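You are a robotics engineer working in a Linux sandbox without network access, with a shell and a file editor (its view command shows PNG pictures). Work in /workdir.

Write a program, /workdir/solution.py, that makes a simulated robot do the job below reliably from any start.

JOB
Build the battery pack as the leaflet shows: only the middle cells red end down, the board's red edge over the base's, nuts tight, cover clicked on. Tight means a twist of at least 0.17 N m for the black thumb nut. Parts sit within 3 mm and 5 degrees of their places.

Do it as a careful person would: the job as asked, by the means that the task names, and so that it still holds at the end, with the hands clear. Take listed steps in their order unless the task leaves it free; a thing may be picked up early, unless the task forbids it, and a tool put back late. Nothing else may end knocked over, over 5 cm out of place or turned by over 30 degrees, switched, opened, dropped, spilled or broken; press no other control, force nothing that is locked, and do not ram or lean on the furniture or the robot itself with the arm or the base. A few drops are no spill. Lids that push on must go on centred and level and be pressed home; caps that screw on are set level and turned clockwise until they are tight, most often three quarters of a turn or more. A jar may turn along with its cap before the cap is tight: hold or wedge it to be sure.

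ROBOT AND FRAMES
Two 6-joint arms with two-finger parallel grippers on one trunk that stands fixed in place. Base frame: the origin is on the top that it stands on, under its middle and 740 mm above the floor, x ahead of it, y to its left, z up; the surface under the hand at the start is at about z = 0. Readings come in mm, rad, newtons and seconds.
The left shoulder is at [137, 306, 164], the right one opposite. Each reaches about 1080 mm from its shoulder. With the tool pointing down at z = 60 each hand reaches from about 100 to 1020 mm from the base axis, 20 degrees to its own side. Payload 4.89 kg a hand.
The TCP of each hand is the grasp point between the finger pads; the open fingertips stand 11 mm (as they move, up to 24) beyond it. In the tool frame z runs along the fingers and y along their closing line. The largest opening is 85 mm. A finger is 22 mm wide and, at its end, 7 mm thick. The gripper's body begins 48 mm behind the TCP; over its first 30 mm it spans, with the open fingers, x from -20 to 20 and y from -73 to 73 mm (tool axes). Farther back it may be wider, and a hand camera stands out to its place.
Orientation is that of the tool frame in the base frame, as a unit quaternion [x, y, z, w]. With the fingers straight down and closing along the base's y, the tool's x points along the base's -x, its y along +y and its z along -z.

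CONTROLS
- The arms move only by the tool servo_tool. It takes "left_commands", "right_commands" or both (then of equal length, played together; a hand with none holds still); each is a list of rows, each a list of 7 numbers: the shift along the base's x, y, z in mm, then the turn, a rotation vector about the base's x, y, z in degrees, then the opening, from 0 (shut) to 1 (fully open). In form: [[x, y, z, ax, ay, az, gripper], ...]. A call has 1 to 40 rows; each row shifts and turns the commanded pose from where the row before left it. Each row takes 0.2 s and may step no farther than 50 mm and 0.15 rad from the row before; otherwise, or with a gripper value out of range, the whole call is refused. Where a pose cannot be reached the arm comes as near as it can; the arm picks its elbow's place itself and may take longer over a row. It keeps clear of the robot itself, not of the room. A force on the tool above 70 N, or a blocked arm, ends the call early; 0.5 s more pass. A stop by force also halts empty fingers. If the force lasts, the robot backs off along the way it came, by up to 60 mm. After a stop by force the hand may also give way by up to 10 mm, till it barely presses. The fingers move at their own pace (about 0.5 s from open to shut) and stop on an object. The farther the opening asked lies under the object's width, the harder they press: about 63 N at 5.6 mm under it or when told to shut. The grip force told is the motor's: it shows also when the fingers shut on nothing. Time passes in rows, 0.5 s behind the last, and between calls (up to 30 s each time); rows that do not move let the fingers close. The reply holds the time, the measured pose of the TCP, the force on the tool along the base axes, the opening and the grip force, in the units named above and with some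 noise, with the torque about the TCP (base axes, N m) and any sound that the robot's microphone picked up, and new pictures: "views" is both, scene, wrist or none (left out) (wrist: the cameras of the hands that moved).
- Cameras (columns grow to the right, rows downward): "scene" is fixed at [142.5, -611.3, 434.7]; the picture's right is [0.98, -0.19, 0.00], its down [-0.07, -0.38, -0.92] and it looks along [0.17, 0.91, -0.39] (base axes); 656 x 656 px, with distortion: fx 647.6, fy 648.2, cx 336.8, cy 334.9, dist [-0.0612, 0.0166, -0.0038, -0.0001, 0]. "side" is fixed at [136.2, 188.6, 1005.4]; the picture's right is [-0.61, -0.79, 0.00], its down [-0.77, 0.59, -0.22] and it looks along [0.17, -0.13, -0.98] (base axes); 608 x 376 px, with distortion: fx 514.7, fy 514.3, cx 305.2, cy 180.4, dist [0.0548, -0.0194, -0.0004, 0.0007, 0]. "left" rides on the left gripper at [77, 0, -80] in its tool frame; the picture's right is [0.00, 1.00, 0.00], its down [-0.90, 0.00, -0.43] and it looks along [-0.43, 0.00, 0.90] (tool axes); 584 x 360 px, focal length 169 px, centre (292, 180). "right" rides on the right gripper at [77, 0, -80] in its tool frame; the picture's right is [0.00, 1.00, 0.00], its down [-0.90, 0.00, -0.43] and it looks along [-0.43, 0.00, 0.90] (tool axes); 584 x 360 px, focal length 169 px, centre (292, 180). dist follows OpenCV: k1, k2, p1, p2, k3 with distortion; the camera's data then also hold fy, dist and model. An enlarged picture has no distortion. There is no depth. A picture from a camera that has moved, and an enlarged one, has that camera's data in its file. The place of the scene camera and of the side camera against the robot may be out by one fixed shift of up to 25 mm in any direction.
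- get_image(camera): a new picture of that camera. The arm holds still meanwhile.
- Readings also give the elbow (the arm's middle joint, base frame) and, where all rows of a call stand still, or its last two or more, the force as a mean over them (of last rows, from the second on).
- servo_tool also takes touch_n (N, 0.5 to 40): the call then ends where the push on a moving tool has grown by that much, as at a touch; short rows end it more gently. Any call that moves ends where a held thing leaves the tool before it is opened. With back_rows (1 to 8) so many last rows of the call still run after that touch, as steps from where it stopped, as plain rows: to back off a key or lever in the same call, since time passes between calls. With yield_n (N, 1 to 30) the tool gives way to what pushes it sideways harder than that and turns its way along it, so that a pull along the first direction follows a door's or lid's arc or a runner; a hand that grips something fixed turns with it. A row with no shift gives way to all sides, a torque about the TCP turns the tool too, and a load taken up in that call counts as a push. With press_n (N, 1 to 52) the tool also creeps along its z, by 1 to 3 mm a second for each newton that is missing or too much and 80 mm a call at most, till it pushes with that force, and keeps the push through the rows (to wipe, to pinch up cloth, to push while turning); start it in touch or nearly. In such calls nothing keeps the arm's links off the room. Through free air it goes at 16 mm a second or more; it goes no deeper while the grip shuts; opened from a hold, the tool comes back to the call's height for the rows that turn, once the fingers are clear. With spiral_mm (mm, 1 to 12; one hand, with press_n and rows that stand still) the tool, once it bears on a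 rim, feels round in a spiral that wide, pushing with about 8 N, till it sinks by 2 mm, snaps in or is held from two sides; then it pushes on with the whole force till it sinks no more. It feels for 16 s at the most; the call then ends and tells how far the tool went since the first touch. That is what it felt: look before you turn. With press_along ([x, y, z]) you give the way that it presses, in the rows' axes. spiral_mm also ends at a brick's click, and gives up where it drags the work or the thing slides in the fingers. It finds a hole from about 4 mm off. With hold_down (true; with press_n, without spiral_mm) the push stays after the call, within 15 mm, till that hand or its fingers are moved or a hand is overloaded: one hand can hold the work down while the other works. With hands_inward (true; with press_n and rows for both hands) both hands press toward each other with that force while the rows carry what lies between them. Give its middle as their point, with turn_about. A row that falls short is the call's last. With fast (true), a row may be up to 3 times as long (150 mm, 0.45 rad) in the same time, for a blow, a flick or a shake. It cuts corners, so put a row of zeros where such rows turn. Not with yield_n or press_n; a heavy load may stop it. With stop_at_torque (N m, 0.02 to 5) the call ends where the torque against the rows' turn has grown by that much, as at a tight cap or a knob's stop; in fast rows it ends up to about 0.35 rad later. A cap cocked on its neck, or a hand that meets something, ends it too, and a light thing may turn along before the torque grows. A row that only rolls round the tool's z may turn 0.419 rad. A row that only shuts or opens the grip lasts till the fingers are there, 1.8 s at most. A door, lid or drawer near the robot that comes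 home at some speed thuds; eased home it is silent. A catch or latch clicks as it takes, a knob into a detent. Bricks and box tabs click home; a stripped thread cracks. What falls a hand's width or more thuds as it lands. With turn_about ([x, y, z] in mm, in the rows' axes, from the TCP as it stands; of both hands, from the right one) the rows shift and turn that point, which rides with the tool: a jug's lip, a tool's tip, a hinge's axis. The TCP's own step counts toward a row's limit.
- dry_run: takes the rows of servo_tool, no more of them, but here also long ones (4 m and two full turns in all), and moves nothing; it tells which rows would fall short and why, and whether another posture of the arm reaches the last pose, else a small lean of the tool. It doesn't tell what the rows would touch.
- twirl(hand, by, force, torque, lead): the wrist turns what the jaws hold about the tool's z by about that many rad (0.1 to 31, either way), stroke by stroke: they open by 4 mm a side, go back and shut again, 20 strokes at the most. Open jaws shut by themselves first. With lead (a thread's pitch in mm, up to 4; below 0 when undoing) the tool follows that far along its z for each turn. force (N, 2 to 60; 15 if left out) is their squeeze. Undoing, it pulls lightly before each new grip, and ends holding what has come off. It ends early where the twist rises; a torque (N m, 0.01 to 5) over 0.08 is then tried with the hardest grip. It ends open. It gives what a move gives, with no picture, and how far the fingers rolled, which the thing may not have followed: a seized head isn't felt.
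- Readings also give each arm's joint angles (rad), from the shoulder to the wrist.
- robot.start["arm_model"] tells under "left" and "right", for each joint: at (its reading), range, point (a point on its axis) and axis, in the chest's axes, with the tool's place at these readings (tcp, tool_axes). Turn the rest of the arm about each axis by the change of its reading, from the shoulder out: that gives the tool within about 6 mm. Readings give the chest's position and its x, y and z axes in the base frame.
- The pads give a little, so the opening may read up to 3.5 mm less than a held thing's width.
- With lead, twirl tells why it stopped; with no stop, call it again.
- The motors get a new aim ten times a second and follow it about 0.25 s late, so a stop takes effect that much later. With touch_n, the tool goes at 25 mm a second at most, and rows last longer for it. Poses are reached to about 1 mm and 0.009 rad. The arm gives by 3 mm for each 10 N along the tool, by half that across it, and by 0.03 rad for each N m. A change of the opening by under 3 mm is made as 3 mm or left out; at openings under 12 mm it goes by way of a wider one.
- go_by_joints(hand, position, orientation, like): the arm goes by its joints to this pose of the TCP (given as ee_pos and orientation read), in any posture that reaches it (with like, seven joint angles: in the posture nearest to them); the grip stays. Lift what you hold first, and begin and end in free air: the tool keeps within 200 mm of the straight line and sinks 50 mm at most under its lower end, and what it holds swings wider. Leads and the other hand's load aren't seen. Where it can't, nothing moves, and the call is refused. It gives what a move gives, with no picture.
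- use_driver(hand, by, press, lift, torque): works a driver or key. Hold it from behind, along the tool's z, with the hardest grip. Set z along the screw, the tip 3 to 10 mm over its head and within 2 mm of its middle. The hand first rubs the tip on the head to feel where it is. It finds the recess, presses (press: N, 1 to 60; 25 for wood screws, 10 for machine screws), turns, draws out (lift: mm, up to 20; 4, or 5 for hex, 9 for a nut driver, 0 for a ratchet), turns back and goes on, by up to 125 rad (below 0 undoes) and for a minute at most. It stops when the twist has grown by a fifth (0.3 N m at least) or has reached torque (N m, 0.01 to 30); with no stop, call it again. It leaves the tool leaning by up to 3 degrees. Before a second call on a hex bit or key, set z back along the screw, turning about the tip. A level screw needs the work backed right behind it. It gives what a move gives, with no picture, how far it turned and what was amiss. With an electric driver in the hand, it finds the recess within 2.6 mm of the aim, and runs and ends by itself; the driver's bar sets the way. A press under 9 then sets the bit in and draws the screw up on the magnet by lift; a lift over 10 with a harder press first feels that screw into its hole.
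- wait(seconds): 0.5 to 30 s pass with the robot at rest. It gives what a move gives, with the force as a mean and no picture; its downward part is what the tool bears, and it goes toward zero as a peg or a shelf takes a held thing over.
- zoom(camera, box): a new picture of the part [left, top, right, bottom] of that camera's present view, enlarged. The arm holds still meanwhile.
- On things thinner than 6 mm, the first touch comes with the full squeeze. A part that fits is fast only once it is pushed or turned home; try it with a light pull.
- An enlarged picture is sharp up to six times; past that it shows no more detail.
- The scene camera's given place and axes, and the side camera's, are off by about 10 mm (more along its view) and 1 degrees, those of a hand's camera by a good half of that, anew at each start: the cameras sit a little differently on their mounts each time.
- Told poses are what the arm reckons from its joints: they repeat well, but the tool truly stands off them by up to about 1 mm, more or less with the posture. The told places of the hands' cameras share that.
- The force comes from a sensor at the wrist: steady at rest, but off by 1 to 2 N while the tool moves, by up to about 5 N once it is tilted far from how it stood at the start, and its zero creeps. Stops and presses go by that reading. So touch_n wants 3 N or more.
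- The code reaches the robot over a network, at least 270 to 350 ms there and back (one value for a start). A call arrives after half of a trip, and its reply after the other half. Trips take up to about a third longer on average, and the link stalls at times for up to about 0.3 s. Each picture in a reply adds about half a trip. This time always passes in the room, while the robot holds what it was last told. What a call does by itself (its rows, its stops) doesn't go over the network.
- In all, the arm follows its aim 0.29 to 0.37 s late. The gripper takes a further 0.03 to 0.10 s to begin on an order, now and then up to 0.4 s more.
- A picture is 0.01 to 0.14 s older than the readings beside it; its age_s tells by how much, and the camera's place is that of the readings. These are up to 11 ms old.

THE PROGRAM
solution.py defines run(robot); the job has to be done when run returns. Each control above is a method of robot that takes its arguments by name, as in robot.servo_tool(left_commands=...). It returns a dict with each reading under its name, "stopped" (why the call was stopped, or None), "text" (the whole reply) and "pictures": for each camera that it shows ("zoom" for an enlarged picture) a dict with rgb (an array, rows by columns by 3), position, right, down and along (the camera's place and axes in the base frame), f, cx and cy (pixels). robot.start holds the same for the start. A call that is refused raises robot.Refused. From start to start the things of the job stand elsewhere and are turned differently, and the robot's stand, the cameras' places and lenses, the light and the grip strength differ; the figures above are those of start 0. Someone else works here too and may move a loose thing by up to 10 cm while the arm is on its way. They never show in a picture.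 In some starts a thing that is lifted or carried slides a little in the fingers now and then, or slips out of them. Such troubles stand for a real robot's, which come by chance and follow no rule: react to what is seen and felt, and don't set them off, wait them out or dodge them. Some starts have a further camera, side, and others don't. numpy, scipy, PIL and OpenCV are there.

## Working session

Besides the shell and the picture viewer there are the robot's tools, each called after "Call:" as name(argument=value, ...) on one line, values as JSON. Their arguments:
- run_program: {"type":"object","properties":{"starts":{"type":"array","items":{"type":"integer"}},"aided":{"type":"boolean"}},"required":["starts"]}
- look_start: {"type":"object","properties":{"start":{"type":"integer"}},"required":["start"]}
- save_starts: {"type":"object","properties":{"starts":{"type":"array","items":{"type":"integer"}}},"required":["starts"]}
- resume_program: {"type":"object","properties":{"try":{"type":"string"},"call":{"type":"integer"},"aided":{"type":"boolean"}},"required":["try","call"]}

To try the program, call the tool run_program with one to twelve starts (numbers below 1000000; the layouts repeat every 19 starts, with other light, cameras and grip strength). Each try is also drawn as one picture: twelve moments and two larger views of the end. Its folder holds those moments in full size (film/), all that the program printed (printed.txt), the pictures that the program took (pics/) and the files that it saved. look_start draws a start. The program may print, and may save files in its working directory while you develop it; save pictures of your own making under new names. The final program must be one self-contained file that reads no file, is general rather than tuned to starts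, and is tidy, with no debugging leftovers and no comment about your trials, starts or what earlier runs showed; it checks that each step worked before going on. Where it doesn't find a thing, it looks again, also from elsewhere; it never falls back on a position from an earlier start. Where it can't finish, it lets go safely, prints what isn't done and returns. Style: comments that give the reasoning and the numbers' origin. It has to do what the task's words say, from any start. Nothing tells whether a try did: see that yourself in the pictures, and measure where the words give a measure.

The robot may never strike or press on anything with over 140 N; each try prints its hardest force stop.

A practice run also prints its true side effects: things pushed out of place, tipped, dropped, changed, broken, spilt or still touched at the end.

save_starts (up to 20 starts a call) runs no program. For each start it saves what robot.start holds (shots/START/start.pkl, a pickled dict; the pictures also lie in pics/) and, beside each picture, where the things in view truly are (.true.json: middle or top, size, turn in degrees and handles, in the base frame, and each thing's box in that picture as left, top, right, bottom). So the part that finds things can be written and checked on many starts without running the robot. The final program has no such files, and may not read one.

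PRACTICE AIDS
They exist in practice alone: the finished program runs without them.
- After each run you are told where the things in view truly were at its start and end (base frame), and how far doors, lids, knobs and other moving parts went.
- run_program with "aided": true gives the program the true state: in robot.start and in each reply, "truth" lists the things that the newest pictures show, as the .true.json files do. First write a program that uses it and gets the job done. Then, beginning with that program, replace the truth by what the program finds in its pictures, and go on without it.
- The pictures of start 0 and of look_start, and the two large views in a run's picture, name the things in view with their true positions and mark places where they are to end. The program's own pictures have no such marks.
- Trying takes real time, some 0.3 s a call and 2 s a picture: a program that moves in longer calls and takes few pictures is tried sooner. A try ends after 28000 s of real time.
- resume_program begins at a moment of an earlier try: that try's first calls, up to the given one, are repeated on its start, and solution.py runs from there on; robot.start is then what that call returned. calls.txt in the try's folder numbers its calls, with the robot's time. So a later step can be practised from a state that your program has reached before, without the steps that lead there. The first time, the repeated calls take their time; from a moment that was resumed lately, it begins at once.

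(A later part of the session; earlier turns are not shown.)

```bash
cd /workdir; cat > ov.py <<'E'
import cv2,numpy as np,os,json
for cam,sz,n in (('scene',(400,400),5),('side',(500,310),4)):
    ims=[]
    for s in range(19):
        p=f'shots/{s}/pics/000_{cam}.png'
        im=cv2.resize(cv2.imread(p),sz,interpolation=cv2.INTER_AREA) if os.path.exists(p) else np.zeros((sz[1],sz[0],3),np.uint8)
        cv2.putText(im,str(s),(5,25),0,0.9,(0,0,255),2); ims.append(im)
    ims.append(np.zeros_like(ims[0]))
    cv2.imwrite(f'ov_{cam}.png',np.vstack([np.hstack(ims[i:i+n]) for i in range(0,20,n)]))
E
python3 ov.py
python3 - <<'E'
import json,glob
for s in range(19):
    th={}
    for f in glob.glob(f'/workdir/shots/{s}/pics/*.true.json'):
        for t in json.load(open(f))['things']:
            th[(t['name'],tuple(t['centre']))]=t
    print('---',s,len(th))
    for k,t in sorted(th.items()):
        print('  ',t['name'],t['centre'],t['size'],t['yaw'],t['tilt'],t['foot_top_z'],{a:b for a,b in t.items() if a not in('name','centre','size','yaw','tilt','foot_top_z','box')} or '')
E
```

```text
--- 0 16
   battery pack base [252.0, 118.0, 44.0] [138.0, 76.0, 89.0] -84.0 0 [0.0, 89.0] 
   black thumb nut [418.0, 160.0, 8.0] [25.0, 25.0, 16.0] 79.0 0 [0.0, 16.0] 
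   black thumb nut [478.0, 221.0, 8.0] [25.0, 25.0, 16.0] -55.0 0 [0.0, 16.0] 
   blue spacer [238.0, 287.0, 15.0] [15.0, 15.0, 29.0] 85.0 0 [0.0, 29.0] 
   blue spacer [306.0, -117.0, 15.0] [15.0, 15.0, 29.0] 15.0 0 [0.0, 29.0] 
   cell holder [341.0, 380.0, 9.0] [116.0, 58.0, 18.0] 83.0 0 [0.0, 18.0] 
   cell holder [342.0, 246.0, 9.0] [116.0, 58.0, 18.0] -176.0 0 [0.0, 18.0] 
   green contact board [452.0, -39.0, 16.0] [116.0, 58.0, 13.0] 176.0 10 [0.0, 31.0] 
   purple balance module [145.0, 109.0, 7.0] [14.0, 26.0, 21.0] 10.0 90 [0.0, 14.0] 
   teal cell [177.0, -157.0, 32.0] [18.0, 18.0, 65.0] -12.0 0 [0.0, 65.0] 
   teal cell [178.0, -38.0, 38.0] [18.0, 18.0, 65.0] 82.0 0 [6.0, 71.0] 
   teal cell [184.0, 3.0, 38.0] [18.0, 18.0, 65.0] 152.0 180 [6.0, 71.0] 
   teal cell [217.0, -86.0, 38.0] [18.0, 18.0, 65.0] 2.0 180 [6.0, 71.0] 
   teal cell [223.0, -45.0, 38.0] [18.0, 18.0, 65.0] 72.0 0 [6.0, 71.0] 
   teal cell [266.0, 12.0, 32.0] [18.0, 18.0, 65.0] -156.0 0 [0.0, 65.0] 
   yellow blade fuse [346.0, -25.0, 3.0] [6.0, 19.0, 20.0] -99.0 90 [0.0, 6.0] 
--- 1 16
   battery pack base [219.0, 76.0, 44.0] [138.0, 76.0, 89.0] 6.0 0 [0.0, 89.0] 
   black thumb nut [347.0, 161.0, 8.0] [25.0, 25.0, 16.0] 119.0 0 [0.0, 16.0] 
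   black thumb nut [406.0, 97.0, 8.0] [25.0, 25.0, 16.0] 79.0 0 [0.0, 16.0] 
   blue spacer [183.0, -129.0, 15.0] [15.0, 15.0, 29.0] -26.0 0 [0.0, 29.0] 
   blue spacer [325.0, 103.0, 15.0] [15.0, 15.0, 29.0] 171.0 0 [0.0, 29.0] 
   cell holder [170.0, 257.0, 9.0] [116.0, 58.0, 18.0] -45.0 0 [0.0, 18.0] 
   cell holder [318.0, 299.0, 9.0] [116.0, 58.0, 18.0] 110.0 0 [0.0, 18.0] 
   green contact board [430.0, -98.0, 16.0] [116.0, 58.0, 13.0] 147.0 10 [0.0, 33.0] 
   purple balance module [457.0, 132.0, 7.0] [14.0, 26.0, 21.0] -67.0 90 [0.0, 14.0] 
   teal cell [197.0, -175.0, 32.0] [18.0, 18.0, 65.0] -78.0 0 [0.0, 65.0] 
   teal cell [274.0, -61.0, 38.0] [18.0, 18.0, 65.0] 165.0 180 [6.0, 71.0] 
   teal cell [277.0, -103.0, 38.0] [18.0, 18.0, 65.0] 95.0 0 [6.0, 71.0] 
   teal cell [319.0, -57.0, 38.0] [18.0, 18.0, 65.0] -55.0 0 [6.0, 71.0] 
   teal cell [323.0, -99.0, 38.0] [18.0, 18.0, 65.0] 85.0 0 [6.0, 71.0] 
   teal cell [326.0, -141.0, 38.0] [18.0, 18.0, 65.0] 15.0 180 [6.0, 71.0] 
   yellow blade fuse [478.0, 69.0, 3.0] [6.0, 19.0, 20.0] -32.0 90 [0.0, 6.0] 
--- 2 16
   battery pack base [149.0, 152.0, 44.0] [138.0, 76.0, 89.0] 85.0 0 [0.0, 89.0] 
   black thumb nut [318.0, 80.0, 8.0] [25.0, 25.0, 16.0] -168.0 0 [0.0, 16.0] 
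   black thumb nut [320.0, 170.0, 8.0] [25.0, 25.0, 16.0] -49.0 0 [0.0, 16.0] 
   blue spacer [191.0, 30.0, 15.0] [15.0, 15.0, 29.0] 12.0 0 [0.0, 29.0] 
   blue spacer [280.0, 102.0, 15.0] [15.0, 15.0, 29.0] 3.0 0 [0.0, 29.0] 
   cell holder [193.0, 298.0, 9.0] [116.0, 58.0, 18.0] 179.0 0 [0.0, 18.0] 
   cell holder [321.0, 293.0, 9.0] [116.0, 58.0, 18.0] -102.0 0 [0.0, 18.0] 
   green contact board [433.0, -106.0, 21.0] [116.0, 58.0, 13.0] -92.0 0 [14.0, 27.0] 
   purple balance module [241.0, 85.0, 7.0] [14.0, 26.0, 21.0] 94.0 90 [0.0, 14.0] 
   teal cell [91.0, -113.0, 32.0] [18.0, 18.0, 65.0] 41.0 0 [0.0, 65.0] 
   teal cell [280.0, -116.0, 38.0] [18.0, 18.0, 65.0] 89.0 0 [6.0, 71.0] 
   teal cell [280.0, -74.0, 38.0] [18.0, 18.0, 65.0] 159.0 180 [6.0, 71.0] 
   teal cell [325.0, -159.0, 38.0] [18.0, 18.0, 65.0] 9.0 180 [6.0, 71.0] 
   teal cell [326.0, -117.0, 38.0] [18.0, 18.0, 65.0] 79.0 0 [6.0, 71.0] 
   teal cell [326.0, -75.0, 38.0] [18.0, 18.0, 65.0] -61.0 0 [6.0, 71.0] 
   yellow blade fuse [174.0, -80.0, 3.0] [6.0, 19.0, 20.0] -103.0 90 [0.0, 6.0] 
--- 3 16
   battery pack base [216.0, 13.0, 44.0] [138.0, 76.0, 89.0] -179.0 0 [0.0, 89.0] 
   black thumb nut [316.0, 62.0, 8.0] [25.0, 25.0, 16.0] 164.0 0 [0.0, 16.0] 
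   black thumb nut [425.0, 104.0, 8.0] [25.0, 25.0, 16.0] 100.0 0 [0.0, 16.0] 
   blue spacer [182.0, 114.0, 15.0] [15.0, 15.0, 29.0] -176.0 0 [0.0, 29.0] 
   blue spacer [207.0, 187.0, 15.0] [15.0, 15.0, 29.0] 153.0 0 [0.0, 29.0] 
   cell holder [118.0, 262.0, 9.0] [116.0, 58.0, 18.0] 157.0 0 [0.0, 18.0] 
   cell holder [288.0, 156.0, 9.0] [116.0, 58.0, 18.0] -94.0 0 [0.0, 18.0] 
   green contact board [403.0, -172.0, 17.0] [116.0, 58.0, 13.0] 0.0 10 [0.0, 33.0] 
   purple balance module [108.0, -127.0, 7.0] [14.0, 26.0, 21.0] -3.0 90 [0.0, 14.0] 
   teal cell [19.0, -187.0, 32.0] [18.0, 18.0, 65.0] -48.0 0 [0.0, 65.0] 
   teal cell [196.0, -97.0, 38.0] [18.0, 18.0, 65.0] 172.0 180 [6.0, 71.0] 
   teal cell [204.0, -138.0, 38.0] [18.0, 18.0, 65.0] 102.0 0 [6.0, 71.0] 
   teal cell [241.0, -88.0, 38.0] [18.0, 18.0, 65.0] -48.0 0 [6.0, 71.0] 
   teal cell [249.0, -129.0, 38.0] [18.0, 18.0, 65.0] 92.0 0 [6.0, 71.0] 
   teal cell [258.0, -170.0, 38.0] [18.0, 18.0, 65.0] 22.0 180 [6.0, 71.0] 
   yellow blade fuse [318.0, -238.0, 3.0] [6.0, 19.0, 20.0] -116.0 90 [0.0, 6.0] 
--- 4 16
   battery pack base [291.0, 74.0, 44.0] [138.0, 76.0, 89.0] -87.0 0 [0.0, 89.0] 
   black thumb nut [385.0, 80.0, 8.0] [25.0, 25.0, 16.0] 109.0 0 [0.0, 16.0] 
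   black thumb nut [493.0, 54.0, 8.0] [25.0, 25.0, 16.0] -33.0 0 [0.0, 16.0] 
   blue spacer [199.0, -89.0, 15.0] [15.0, 15.0, 29.0] 175.0 0 [0.0, 29.0] 
   blue spacer [220.0, 55.0, 15.0] [15.0, 15.0, 29.0] 84.0 0 [0.0, 29.0] 
   cell holder [122.0, 90.0, 9.0] [116.0, 58.0, 18.0] 96.0 0 [0.0, 18.0] 
   cell holder [283.0, 260.0, 9.0] [116.0, 58.0, 18.0] 80.0 0 [0.0, 18.0] 
   green contact board [413.0, -133.0, 21.0] [116.0, 58.0, 13.0] -104.0 0 [14.0, 27.0] 
   purple balance module [63.0, -86.0, 7.0] [14.0, 26.0, 21.0] -93.0 90 [0.0, 14.0] 
   teal cell [196.0, -230.0, 32.0] [18.0, 18.0, 65.0] 163.0 0 [0.0, 65.0] 
   teal cell [279.0, -50.0, 38.0] [18.0, 18.0, 65.0] 163.0 180 [6.0, 71.0] 
   teal cell [281.0, -92.0, 38.0] [18.0, 18.0, 65.0] 93.0 0 [6.0, 71.0] 
   teal cell [325.0, -47.0, 38.0] [18.0, 18.0, 65.0] -57.0 0 [6.0, 71.0] 
   teal cell [327.0, -89.0, 38.0] [18.0, 18.0, 65.0] 83.0 0 [6.0, 71.0] 
   teal cell [329.0, -131.0, 38.0] [18.0, 18.0, 65.0] 13.0 180 [6.0, 71.0] 
   yellow blade fuse [434.0, 123.0, 3.0] [6.0, 19.0, 20.0] -39.0 90 [0.0, 6.0] 
--- 5 16
   battery pack base [173.0, 218.0, 44.0] [138.0, 76.0, 89.0] 46.0 0 [0.0, 89.0] 
   black thumb nut [307.0, 154.0, 8.0] [25.0, 25.0, 16.0] -77.0 0 [0.0, 16.0] 
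   black thumb nut [368.0, 243.0, 8.0] [25.0, 25.0, 16.0] 67.0 0 [0.0, 16.0] 
   blue spacer [308.0, 378.0, 15.0] [15.0, 15.0, 29.0] 87.0 0 [0.0, 29.0] 
   blue spacer [363.0, -48.0, 15.0] [15.0, 15.0, 29.0] 160.0 0 [0.0, 29.0] 
   cell holder [233.0, 414.0, 9.0] [116.0, 58.0, 18.0] 65.0 0 [0.0, 18.0] 
   cell holder [363.0, 395.0, 9.0] [116.0, 58.0, 18.0] -90.0 0 [0.0, 18.0] 
   green contact board [406.0, 67.0, 21.0] [116.0, 58.0, 13.0] -78.0 0 [14.0, 27.0] 
   purple balance module [132.0, 89.0, 7.0] [14.0, 26.0, 21.0] 80.0 90 [0.0, 14.0] 
   teal cell [188.0, 36.0, 32.0] [18.0, 18.0, 65.0] 144.0 0 [0.0, 65.0] 
   teal cell [270.0, 50.0, 38.0] [18.0, 18.0, 65.0] 90.0 0 [6.0, 71.0] 
   teal cell [270.0, 92.0, 38.0] [18.0, 18.0, 65.0] 160.0 180 [6.0, 71.0] 
   teal cell [316.0, 8.0, 38.0] [18.0, 18.0, 65.0] 10.0 180 [6.0, 71.0] 
   teal cell [316.0, 50.0, 38.0] [18.0, 18.0, 65.0] 80.0 0 [6.0, 71.0] 
   teal cell [316.0, 92.0, 38.0] [18.0, 18.0, 65.0] -60.0 0 [6.0, 71.0] 
   yellow blade fuse [492.0, 133.0, 3.0] [6.0, 19.0, 20.0] 17.0 90 [0.0, 6.0] 
--- 6 16
   battery pack base [225.0, 55.0, 44.0] [138.0, 76.0, 89.0] 2.0 0 [0.0, 89.0] 
   black thumb nut [424.0, 81.0, 8.0] [25.0, 25.0, 16.0] -130.0 0 [0.0, 16.0] 
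   black thumb nut [480.0, 96.0, 8.0] [25.0, 25.0, 16.0] -99.0 0 [0.0, 16.0] 
   blue spacer [153.0, 139.0, 15.0] [15.0, 15.0, 29.0] -36.0 0 [0.0, 29.0] 
   blue spacer [328.0, 263.0, 15.0] [15.0, 15.0, 29.0] 90.0 0 [0.0, 29.0] 
   cell holder [248.0, 303.0, 9.0] [116.0, 58.0, 18.0] -105.0 0 [0.0, 18.0] 
   cell holder [340.0, 172.0, 9.0] [116.0, 58.0, 18.0] -92.0 0 [0.0, 18.0] 
   green contact board [472.0, -135.0, 7.0] [116.0, 58.0, 13.0] -88.0 0 [0.0, 13.0] 
   purple balance module [471.0, 144.0, 7.0] [14.0, 26.0, 21.0] 146.0 90 [0.0, 14.0] 
   teal cell [84.0, -60.0, 32.0] [18.0, 18.0, 65.0] -10.0 0 [0.0, 65.0] 
   teal cell [270.0, -100.0, 38.0] [18.0, 18.0, 65.0] 90.0 0 [6.0, 71.0] 
   teal cell [270.0, -58.0, 38.0] [18.0, 18.0, 65.0] 160.0 180 [6.0, 71.0] 
   teal cell [316.0, -142.0, 38.0] [18.0, 18.0, 65.0] 10.0 180 [6.0, 71.0] 
   teal cell [316.0, -100.0, 38.0] [18.0, 18.0, 65.0] 80.0 0 [6.0, 71.0] 
   teal cell [316.0, -58.0, 38.0] [18.0, 18.0, 65.0] -60.0 0 [6.0, 71.0] 
   yellow blade fuse [365.0, -36.0, 3.0] [6.0, 19.0, 20.0] 4.0 90 [0.0, 6.0] 
--- 7 16
   battery pack base [141.0, 26.0, 44.0] [138.0, 76.0, 89.0] -141.0 0 [0.0, 89.0] 
   black thumb nut [339.0, 84.0, 8.0] [25.0, 25.0, 16.0] 94.0 0 [0.0, 16.0] 
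   black thumb nut [400.0, 97.0, 8.0] [25.0, 25.0, 16.0] 175.0 0 [0.0, 16.0] 
   blue spacer [123.0, -106.0, 15.0] [15.0, 15.0, 29.0] -23.0 0 [0.0, 29.0] 
   blue spacer [268.0, -8.0, 15.0] [15.0, 15.0, 29.0] 149.0 0 [0.0, 29.0] 
   cell holder [189.0, 277.0, 9.0] [116.0, 58.0, 18.0] 175.0 0 [0.0, 18.0] 
   cell holder [277.0, 168.0, 9.0] [116.0, 58.0, 18.0] 90.0 0 [0.0, 18.0] 
   green contact board [419.0, -90.0, 14.0] [116.0, 58.0, 13.0] 105.0 7 [0.0, 28.0] 
   purple balance module [167.0, -214.0, 7.0] [14.0, 26.0, 21.0] 88.0 90 [0.0, 14.0] 
   teal cell [231.0, -136.0, 38.0] [18.0, 18.0, 65.0] 164.0 180 [6.0, 71.0] 
   teal cell [234.0, -178.0, 38.0] [18.0, 18.0, 65.0] 94.0 0 [6.0, 71.0] 
   teal cell [237.0, -220.0, 38.0] [18.0, 18.0, 65.0] -126.0 0 [6.0, 71.0] 
   teal cell [261.0, -45.0, 32.0] [18.0, 18.0, 65.0] 98.0 0 [0.0, 65.0] 
   teal cell [280.0, -174.0, 38.0] [18.0, 18.0, 65.0] 84.0 0 [6.0, 71.0] 
   teal cell [283.0, -216.0, 38.0] [18.0, 18.0, 65.0] 14.0 180 [6.0, 71.0] 
   yellow blade fuse [409.0, -264.0, 3.0] [6.0, 19.0, 20.0] -101.0 90 [0.0, 6.0] 
--- 8 16
   battery pack base [205.0, 2.0, 44.0] [138.0, 76.0, 89.0] -177.0 0 [0.0, 89.0] 
   black thumb nut [376.0, -26.0, 8.0] [25.0, 25.0, 16.0] 91.0 0 [0.0, 16.0] 
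   black thumb nut [433.0, 15.0, 8.0] [25.0, 25.0, 16.0] -111.0 0 [0.0, 16.0] 
   blue spacer [121.0, 139.0, 15.0] [15.0, 15.0, 29.0] -143.0 0 [0.0, 29.0] 
   blue spacer [306.0, 52.0, 15.0] [15.0, 15.0, 29.0] -99.0 0 [0.0, 29.0] 
   cell holder [291.0, 170.0, 9.0] [116.0, 58.0, 18.0] -90.0 0 [0.0, 18.0] 
   cell holder [378.0, 113.0, 9.0] [116.0, 58.0, 18.0] 98.0 0 [0.0, 18.0] 
   green contact board [426.0, -186.0, 17.0] [116.0, 58.0, 13.0] 10.0 10 [0.0, 33.0] 
   purple balance module [118.0, -72.0, 7.0] [14.0, 26.0, 21.0] 65.0 90 [0.0, 14.0] 
   teal cell [265.0, -290.0, 32.0] [18.0, 18.0, 65.0] 160.0 0 [0.0, 65.0] 
   teal cell [270.0, -200.0, 38.0] [18.0, 18.0, 65.0] 90.0 0 [6.0, 71.0] 
   teal cell [270.0, -158.0, 38.0] [18.0, 18.0, 65.0] 160.0 180 [6.0, 71.0] 
   teal cell [316.0, -242.0, 38.0] [18.0, 18.0, 65.0] 10.0 180 [6.0, 71.0] 
   teal cell [316.0, -200.0, 38.0] [18.0, 18.0, 65.0] 80.0 0 [6.0, 71.0] 
   teal cell [334.0, -26.0, 32.0] [18.0, 18.0, 65.0] 180.0 0 [0.0, 65.0] 
   yellow blade fuse [478.0, -316.0, 3.0] [6.0, 19.0, 20.0] 92.0 90 [0.0, 6.0] 
--- 9 16
   battery pack base [216.0, 135.0, 44.0] [138.0, 76.0, 89.0] 102.0 0 [0.0, 89.0] 
   black thumb nut [347.0, 104.0, 8.0] [25.0, 25.0, 16.0] 126.0 0 [0.0, 16.0] 
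   black thumb nut [362.0, 202.0, 8.0] [25.0, 25.0, 16.0] -72.0 0 [0.0, 16.0] 
   blue spacer [200.0, -37.0, 15.0] [15.0, 15.0, 29.0] -21.0 0 [0.0, 29.0] 
   blue spacer [369.0, -206.0, 15.0] [15.0, 15.0, 29.0] -177.0 0 [0.0, 29.0] 
   cell holder [54.0, 175.0, 9.0] [116.0, 58.0, 18.0] 33.0 0 [0.0, 18.0] 
   cell holder [262.0, 313.0, 9.0] [116.0, 58.0, 18.0] 75.0 0 [0.0, 18.0] 
   green contact board [433.0, -97.0, 21.0] [116.0, 58.0, 13.0] -101.0 0 [14.0, 27.0] 
   purple balance module [149.0, -50.0, 7.0] [14.0, 26.0, 21.0] -38.0 90 [0.0, 14.0] 
   teal cell [171.0, -190.0, 32.0] [18.0, 18.0, 65.0] -11.0 0 [0.0, 65.0] 
   teal cell [293.0, -102.0, 38.0] [18.0, 18.0, 65.0] 88.0 0 [6.0, 71.0] 
   teal cell [295.0, -60.0, 38.0] [18.0, 18.0, 65.0] 158.0 180 [6.0, 71.0] 
   teal cell [337.0, -145.0, 38.0] [18.0, 18.0, 65.0] 8.0 180 [6.0, 71.0] 
   teal cell [339.0, -103.0, 38.0] [18.0, 18.0, 65.0] 78.0 0 [6.0, 71.0] 
   teal cell [341.0, -61.0, 38.0] [18.0, 18.0, 65.0] -62.0 0 [6.0, 71.0] 
   yellow blade fuse [233.0, -132.0, 3.0] [6.0, 19.0, 20.0] 156.0 90 [0.0, 6.0] 
--- 10 16
   battery pack base [233.0, 75.0, 44.0] [138.0, 76.0, 89.0] -90.0 0 [0.0, 89.0] 
   black thumb nut [321.0, 138.0, 8.0] [25.0, 25.0, 16.0] 16.0 0 [0.0, 16.0] 
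   black thumb nut [328.0, 203.0, 8.0] [25.0, 25.0, 16.0] 172.0 0 [0.0, 16.0] 
   blue spacer [138.0, 122.0, 15.0] [15.0, 15.0, 29.0] -173.0 0 [0.0, 29.0] 
   blue spacer [366.0, 80.0, 15.0] [15.0, 15.0, 29.0] -61.0 0 [0.0, 29.0] 
   cell holder [73.0, 256.0, 9.0] [116.0, 58.0, 18.0] -3.0 0 [0.0, 18.0] 
   cell holder [216.0, 230.0, 9.0] [116.0, 58.0, 18.0] -59.0 0 [0.0, 18.0] 
   green contact board [423.0, -167.0, 7.0] [116.0, 58.0, 13.0] -96.0 0 [0.0, 13.0] 
   purple balance module [445.0, -67.0, 7.0] [14.0, 26.0, 21.0] -28.0 90 [0.0, 14.0] 
   teal cell [175.0, -52.0, 38.0] [18.0, 18.0, 65.0] 168.0 180 [6.0, 71.0] 
   teal cell [181.0, -94.0, 38.0] [18.0, 18.0, 65.0] 98.0 0 [6.0, 71.0] 
   teal cell [227.0, -87.0, 38.0] [18.0, 18.0, 65.0] 88.0 0 [6.0, 71.0] 
   teal cell [232.0, -129.0, 38.0] [18.0, 18.0, 65.0] 18.0 180 [6.0, 71.0] 
   teal cell [256.0, -45.0, 32.0] [18.0, 18.0, 65.0] 1.0 0 [0.0, 65.0] 
   teal cell [285.0, -141.0, 32.0] [18.0, 18.0, 65.0] -173.0 0 [0.0, 65.0] 
   yellow blade fuse [94.0, 63.0, 3.0] [6.0, 19.0, 20.0] -142.0 90 [0.0, 6.0] 
--- 11 16
   battery pack base [234.0, 222.0, 44.0] [138.0, 76.0, 89.0] -92.0 0 [0.0, 89.0] 
   black thumb nut [345.0, 279.0, 8.0] [25.0, 25.0, 16.0] 151.0 0 [0.0, 16.0] 
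   black thumb nut [447.0, 273.0, 8.0] [25.0, 25.0, 16.0] -112.0 0 [0.0, 16.0] 
   blue spacer [151.0, 210.0, 15.0] [15.0, 15.0, 29.0] -94.0 0 [0.0, 29.0] 
   blue spacer [353.0, 229.0, 15.0] [15.0, 15.0, 29.0] 5.0 0 [0.0, 29.0] 
   cell holder [46.0, 235.0, 9.0] [116.0, 58.0, 18.0] 175.0 0 [0.0, 18.0] 
   cell holder [296.0, 422.0, 9.0] [116.0, 58.0, 18.0] -74.0 0 [0.0, 18.0] 
   green contact board [378.0, -14.0, 18.0] [116.0, 58.0, 13.0] 166.0 10 [0.0, 36.0] 
   purple balance module [69.0, 122.0, 7.0] [14.0, 26.0, 21.0] 162.0 90 [0.0, 14.0] 
   teal cell [125.0, -8.0, 32.0] [18.0, 18.0, 65.0] -147.0 0 [0.0, 65.0] 
   teal cell [220.0, 50.0, 38.0] [18.0, 18.0, 65.0] 90.0 0 [6.0, 71.0] 
   teal cell [220.0, 92.0, 38.0] [18.0, 18.0, 65.0] 160.0 180 [6.0, 71.0] 
   teal cell [266.0, 8.0, 38.0] [18.0, 18.0, 65.0] 10.0 180 [6.0, 71.0] 
   teal cell [266.0, 50.0, 38.0] [18.0, 18.0, 65.0] 80.0 0 [6.0, 71.0] 
   teal cell [397.0, 230.0, 32.0] [18.0, 18.0, 65.0] 50.0 0 [0.0, 65.0] 
   yellow blade fuse [418.0, 100.0, 3.0] [6.0, 19.0, 20.0] 34.0 90 [0.0, 6.0] 
--- 12 16
   battery pack base [232.0, 101.0, 44.0] [138.0, 76.0, 89.0] 89.0 0 [0.0, 89.0] 
   black thumb nut [311.0, 175.0, 8.0] [25.0, 25.0, 16.0] 41.0 0 [0.0, 16.0] 
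   black thumb nut [427.0, 82.0, 8.0] [25.0, 25.0, 16.0] 103.0 0 [0.0, 16.0] 
   blue spacer [141.0, 29.0, 15.0] [15.0, 15.0, 29.0] 53.0 0 [0.0, 29.0] 
   blue spacer [156.0, 150.0, 15.0] [15.0, 15.0, 29.0] -57.0 0 [0.0, 29.0] 
   cell holder [71.0, 200.0, 9.0] [116.0, 58.0, 18.0] 112.0 0 [0.0, 18.0] 
   cell holder [235.0, 303.0, 9.0] [116.0, 58.0, 18.0] -90.0 0 [0.0, 18.0] 
   green contact board [400.0, -4.0, 17.0] [116.0, 58.0, 13.0] -1.0 10 [0.0, 33.0] 
   purple balance module [371.0, -146.0, 7.0] [14.0, 26.0, 21.0] 106.0 90 [0.0, 14.0] 
   teal cell [78.0, -2.0, 32.0] [18.0, 18.0, 65.0] -146.0 0 [0.0, 65.0] 
   teal cell [220.0, -50.0, 38.0] [18.0, 18.0, 65.0] 90.0 0 [6.0, 71.0] 
   teal cell [220.0, -8.0, 38.0] [18.0, 18.0, 65.0] 160.0 180 [6.0, 71.0] 
   teal cell [266.0, -92.0, 38.0] [18.0, 18.0, 65.0] 10.0 180 [6.0, 71.0] 
   teal cell [266.0, -50.0, 38.0] [18.0, 18.0, 65.0] 80.0 0 [6.0, 71.0] 
   teal cell [266.0, -8.0, 38.0] [18.0, 18.0, 65.0] -60.0 0 [6.0, 71.0] 
   yellow blade fuse [330.0, 245.0, 3.0] [6.0, 19.0, 20.0] -87.0 90 [0.0, 6.0] 
--- 13 16
   battery pack base [217.0, 52.0, 44.0] [138.0, 76.0, 89.0] -3.0 0 [0.0, 89.0] 
   black thumb nut [425.0, 16.0, 8.0] [25.0, 25.0, 16.0] -158.0 0 [0.0, 16.0] 
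   black thumb nut [444.0, 107.0, 8.0] [25.0, 25.0, 16.0] 85.0 0 [0.0, 16.0] 
   blue spacer [251.0, -90.0, 15.0] [15.0, 15.0, 29.0] -166.0 0 [0.0, 29.0] 
   blue spacer [288.0, -59.0, 15.0] [15.0, 15.0, 29.0] -81.0 0 [0.0, 29.0] 
   cell holder [175.0, 196.0, 9.0] [116.0, 58.0, 18.0] 112.0 0 [0.0, 18.0] 
   cell holder [315.0, 254.0, 9.0] [116.0, 58.0, 18.0] -116.0 0 [0.0, 18.0] 
   green contact board [451.0, -189.0, 17.0] [116.0, 58.0, 13.0] -149.0 11 [0.0, 33.0] 
   purple balance module [314.0, 139.0, 7.0] [14.0, 26.0, 21.0] -117.0 90 [0.0, 14.0] 
   teal cell [125.0, -89.0, 32.0] [18.0, 18.0, 65.0] 151.0 0 [0.0, 65.0] 
   teal cell [267.0, -183.0, 38.0] [18.0, 18.0, 65.0] 83.0 0 [6.0, 71.0] 
   teal cell [272.0, -141.0, 38.0] [18.0, 18.0, 65.0] 153.0 180 [6.0, 71.0] 
   teal cell [307.0, -230.0, 38.0] [18.0, 18.0, 65.0] 3.0 180 [6.0, 71.0] 
   teal cell [313.0, -189.0, 38.0] [18.0, 18.0, 65.0] 73.0 0 [6.0, 71.0] 
   teal cell [361.0, -86.0, 32.0] [18.0, 18.0, 65.0] -78.0 0 [0.0, 65.0] 
   yellow blade fuse [414.0, -89.0, 3.0] [6.0, 19.0, 20.0] 146.0 90 [0.0, 6.0] 
--- 14 16
   battery pack base [246.0, -31.0, 44.0] [138.0, 76.0, 89.0] -178.0 0 [0.0, 89.0] 
   black thumb nut [390.0, 137.0, 8.0] [25.0, 25.0, 16.0] -119.0 0 [0.0, 16.0] 
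   black thumb nut [404.0, 292.0, 8.0] [25.0, 25.0, 16.0] -169.0 0 [0.0, 16.0] 
   blue spacer [178.0, -190.0, 15.0] [15.0, 15.0, 29.0] 104.0 0 [0.0, 29.0] 
   blue spacer [348.0, -10.0, 15.0] [15.0, 15.0, 29.0] 38.0 0 [0.0, 29.0] 
   cell holder [143.0, 89.0, 9.0] [116.0, 58.0, 18.0] -53.0 0 [0.0, 18.0] 
   cell holder [290.0, 121.0, 9.0] [116.0, 58.0, 18.0] -138.0 0 [0.0, 18.0] 
   green contact board [405.0, -231.0, 21.0] [116.0, 58.0, 13.0] -80.0 0 [14.0, 27.0] 
   purple balance module [151.0, -311.0, 7.0] [14.0, 26.0, 21.0] -163.0 90 [0.0, 14.0] 
   teal cell [133.0, -185.0, 32.0] [18.0, 18.0, 65.0] 91.0 0 [0.0, 65.0] 
   teal cell [258.0, -168.0, 38.0] [18.0, 18.0, 65.0] 172.0 180 [6.0, 71.0] 
   teal cell [266.0, -209.0, 38.0] [18.0, 18.0, 65.0] 102.0 0 [6.0, 71.0] 
   teal cell [303.0, -158.0, 38.0] [18.0, 18.0, 65.0] -48.0 0 [6.0, 71.0] 
   teal cell [312.0, -199.0, 38.0] [18.0, 18.0, 65.0] 92.0 0 [6.0, 71.0] 
   teal cell [320.0, -240.0, 38.0] [18.0, 18.0, 65.0] 22.0 180 [6.0, 71.0] 
   yellow blade fuse [484.0, -170.0, 3.0] [6.0, 19.0, 20.0] -73.0 90 [0.0, 6.0] 
--- 15 16
   battery pack base [182.0, 118.0, 44.0] [138.0, 76.0, 89.0] -145.0 0 [0.0, 89.0] 
   black thumb nut [426.0, 69.0, 8.0] [25.0, 25.0, 16.0] 71.0 0 [0.0, 16.0] 
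   black thumb nut [450.0, 153.0, 8.0] [25.0, 25.0, 16.0] -126.0 0 [0.0, 16.0] 
   blue spacer [215.0, -182.0, 15.0] [15.0, 15.0, 29.0] -100.0 0 [0.0, 29.0] 
   blue spacer [406.0, 132.0, 15.0] [15.0, 15.0, 29.0] 113.0 0 [0.0, 29.0] 
   cell holder [177.0, 284.0, 9.0] [116.0, 58.0, 18.0] -29.0 0 [0.0, 18.0] 
   cell holder [328.0, 166.0, 9.0] [116.0, 58.0, 18.0] -113.0 0 [0.0, 18.0] 
   green contact board [430.0, -153.0, 20.0] [116.0, 58.0, 13.0] 75.0 12 [0.0, 40.0] 
   purple balance module [327.0, -199.0, 7.0] [14.0, 26.0, 21.0] 101.0 90 [0.0, 14.0] 
   teal cell [111.0, -61.0, 32.0] [18.0, 18.0, 65.0] -149.0 0 [0.0, 65.0] 
   teal cell [271.0, -56.0, 38.0] [18.0, 18.0, 65.0] 172.0 180 [6.0, 71.0] 
   teal cell [280.0, -97.0, 38.0] [18.0, 18.0, 65.0] 102.0 0 [6.0, 71.0] 
   teal cell [316.0, -46.0, 38.0] [18.0, 18.0, 65.0] -48.0 0 [6.0, 71.0] 
   teal cell [325.0, -87.0, 38.0] [18.0, 18.0, 65.0] 92.0 0 [6.0, 71.0] 
   teal cell [334.0, -128.0, 38.0] [18.0, 18.0, 65.0] 22.0 180 [6.0, 71.0] 
   yellow blade fuse [162.0, -28.0, 3.0] [6.0, 19.0, 20.0] -19.0 90 [0.0, 6.0] 
--- 16 16
   battery pack base [267.0, 67.0, 44.0] [138.0, 76.0, 89.0] -92.0 0 [0.0, 89.0] 
   black thumb nut [422.0, 128.0, 8.0] [25.0, 25.0, 16.0] 41.0 0 [0.0, 16.0] 
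   black thumb nut [490.0, 128.0, 8.0] [25.0, 25.0, 16.0] -46.0 0 [0.0, 16.0] 
   blue spacer [161.0, 22.0, 15.0] [15.0, 15.0, 29.0] 108.0 0 [0.0, 29.0] 
   blue spacer [382.0, 62.0, 15.0] [15.0, 15.0, 29.0] 17.0 0 [0.0, 29.0] 
   cell holder [257.0, 257.0, 9.0] [116.0, 58.0, 18.0] 126.0 0 [0.0, 18.0] 
   cell holder [363.0, 245.0, 9.0] [116.0, 58.0, 18.0] -90.0 0 [0.0, 18.0] 
   green contact board [479.0, -140.0, 7.0] [116.0, 58.0, 13.0] 78.0 0 [0.0, 13.0] 
   purple balance module [160.0, 102.0, 7.0] [14.0, 26.0, 21.0] 101.0 90 [0.0, 14.0] 
   teal cell [192.0, -102.0, 32.0] [18.0, 18.0, 65.0] -65.0 0 [0.0, 65.0] 
   teal cell [294.0, -112.0, 38.0] [18.0, 18.0, 65.0] 73.0 0 [6.0, 71.0] 
   teal cell [306.0, -72.0, 38.0] [18.0, 18.0, 65.0] 143.0 180 [6.0, 71.0] 
   teal cell [326.0, -166.0, 38.0] [18.0, 18.0, 65.0] -7.0 180 [6.0, 71.0] 
   teal cell [338.0, -126.0, 38.0] [18.0, 18.0, 65.0] 63.0 0 [6.0, 71.0] 
   teal cell [350.0, -86.0, 38.0] [18.0, 18.0, 65.0] -77.0 0 [6.0, 71.0] 
   yellow blade fuse [470.0, 68.0, 3.0] [6.0, 19.0, 20.0] 124.0 90 [0.0, 6.0] 
--- 17 16
   battery pack base [232.0, 46.0, 44.0] [138.0, 76.0, 89.0] 33.0 0 [0.0, 89.0] 
   black thumb nut [367.0, 76.0, 8.0] [25.0, 25.0, 16.0] 102.0 0 [0.0, 16.0] 
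   black thumb nut [434.0, 87.0, 8.0] [25.0, 25.0, 16.0] 72.0 0 [0.0, 16.0] 
   blue spacer [241.0, -97.0, 15.0] [15.0, 15.0, 29.0] -175.0 0 [0.0, 29.0] 
   blue spacer [477.0, 65.0, 15.0] [15.0, 15.0, 29.0] -26.0 0 [0.0, 29.0] 
   cell holder [186.0, 283.0, 9.0] [116.0, 58.0, 18.0] 99.0 0 [0.0, 18.0] 
   cell holder [345.0, 257.0, 9.0] [116.0, 58.0, 18.0] -84.0 0 [0.0, 18.0] 
   green contact board [466.0, -130.0, 14.0] [116.0, 58.0, 13.0] 73.0 14 [0.0, 27.0] 
   purple balance module [185.0, -174.0, 7.0] [14.0, 26.0, 21.0] 89.0 90 [0.0, 14.0] 
   teal cell [78.0, -87.0, 32.0] [18.0, 18.0, 65.0] 39.0 0 [0.0, 65.0] 
   teal cell [294.0, -98.0, 38.0] [18.0, 18.0, 65.0] 167.0 180 [6.0, 71.0] 
   teal cell [299.0, -139.0, 38.0] [18.0, 18.0, 65.0] 97.0 0 [6.0, 71.0] 
   teal cell [339.0, -92.0, 38.0] [18.0, 18.0, 65.0] -53.0 0 [6.0, 71.0] 
   teal cell [345.0, -133.0, 38.0] [18.0, 18.0, 65.0] 87.0 0 [6.0, 71.0] 
   teal cell [350.0, -175.0, 38.0] [18.0, 18.0, 65.0] 17.0 180 [6.0, 71.0] 
   yellow blade fuse [255.0, 183.0, 3.0] [6.0, 19.0, 20.0] 106.0 90 [0.0, 6.0] 
--- 18 16
   battery pack base [285.0, 58.0, 44.0] [138.0, 76.0, 89.0] -80.0 0 [0.0, 89.0] 
   black thumb nut [456.0, 126.0, 8.0] [25.0, 25.0, 16.0] 77.0 0 [0.0, 16.0] 
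   black thumb nut [497.0, 41.0, 8.0] [25.0, 25.0, 16.0] -49.0 0 [0.0, 16.0] 
   blue spacer [182.0, 170.0, 15.0] [15.0, 15.0, 29.0] -18.0 0 [0.0, 29.0] 
   blue spacer [442.0, -220.0, 15.0] [15.0, 15.0, 29.0] 170.0 0 [0.0, 29.0] 
   cell holder [151.0, 56.0, 9.0] [116.0, 58.0, 18.0] -56.0 0 [0.0, 18.0] 
   cell holder [338.0, 217.0, 9.0] [116.0, 58.0, 18.0] -33.0 0 [0.0, 18.0] 
   green contact board [439.0, -69.0, 19.0] [116.0, 58.0, 13.0] -20.0 12 [0.0, 38.0] 
   orange pack cover [463.0, 248.0, 66.0] [130.0, 70.0, 131.0] -87.0 0 [0.0, 131.0] 
   purple balance module [400.0, -183.0, 7.0] [14.0, 26.0, 21.0] -148.0 90 [0.0, 14.0] 
   teal cell [134.0, -78.0, 32.0] [18.0, 18.0, 65.0] 64.0 0 [0.0, 65.0] 
   teal cell [269.0, -81.0, 38.0] [18.0, 18.0, 65.0] 169.0 180 [6.0, 71.0] 
   teal cell [275.0, -122.0, 38.0] [18.0, 18.0, 65.0] 99.0 0 [6.0, 71.0] 
   teal cell [314.0, -73.0, 38.0] [18.0, 18.0, 65.0] -51.0 0 [6.0, 71.0] 
   teal cell [321.0, -115.0, 38.0] [18.0, 18.0, 65.0] 89.0 0 [6.0, 71.0] 
   teal cell [327.0, -156.0, 38.0] [18.0, 18.0, 65.0] 19.0 180 [6.0, 71.0] 
```

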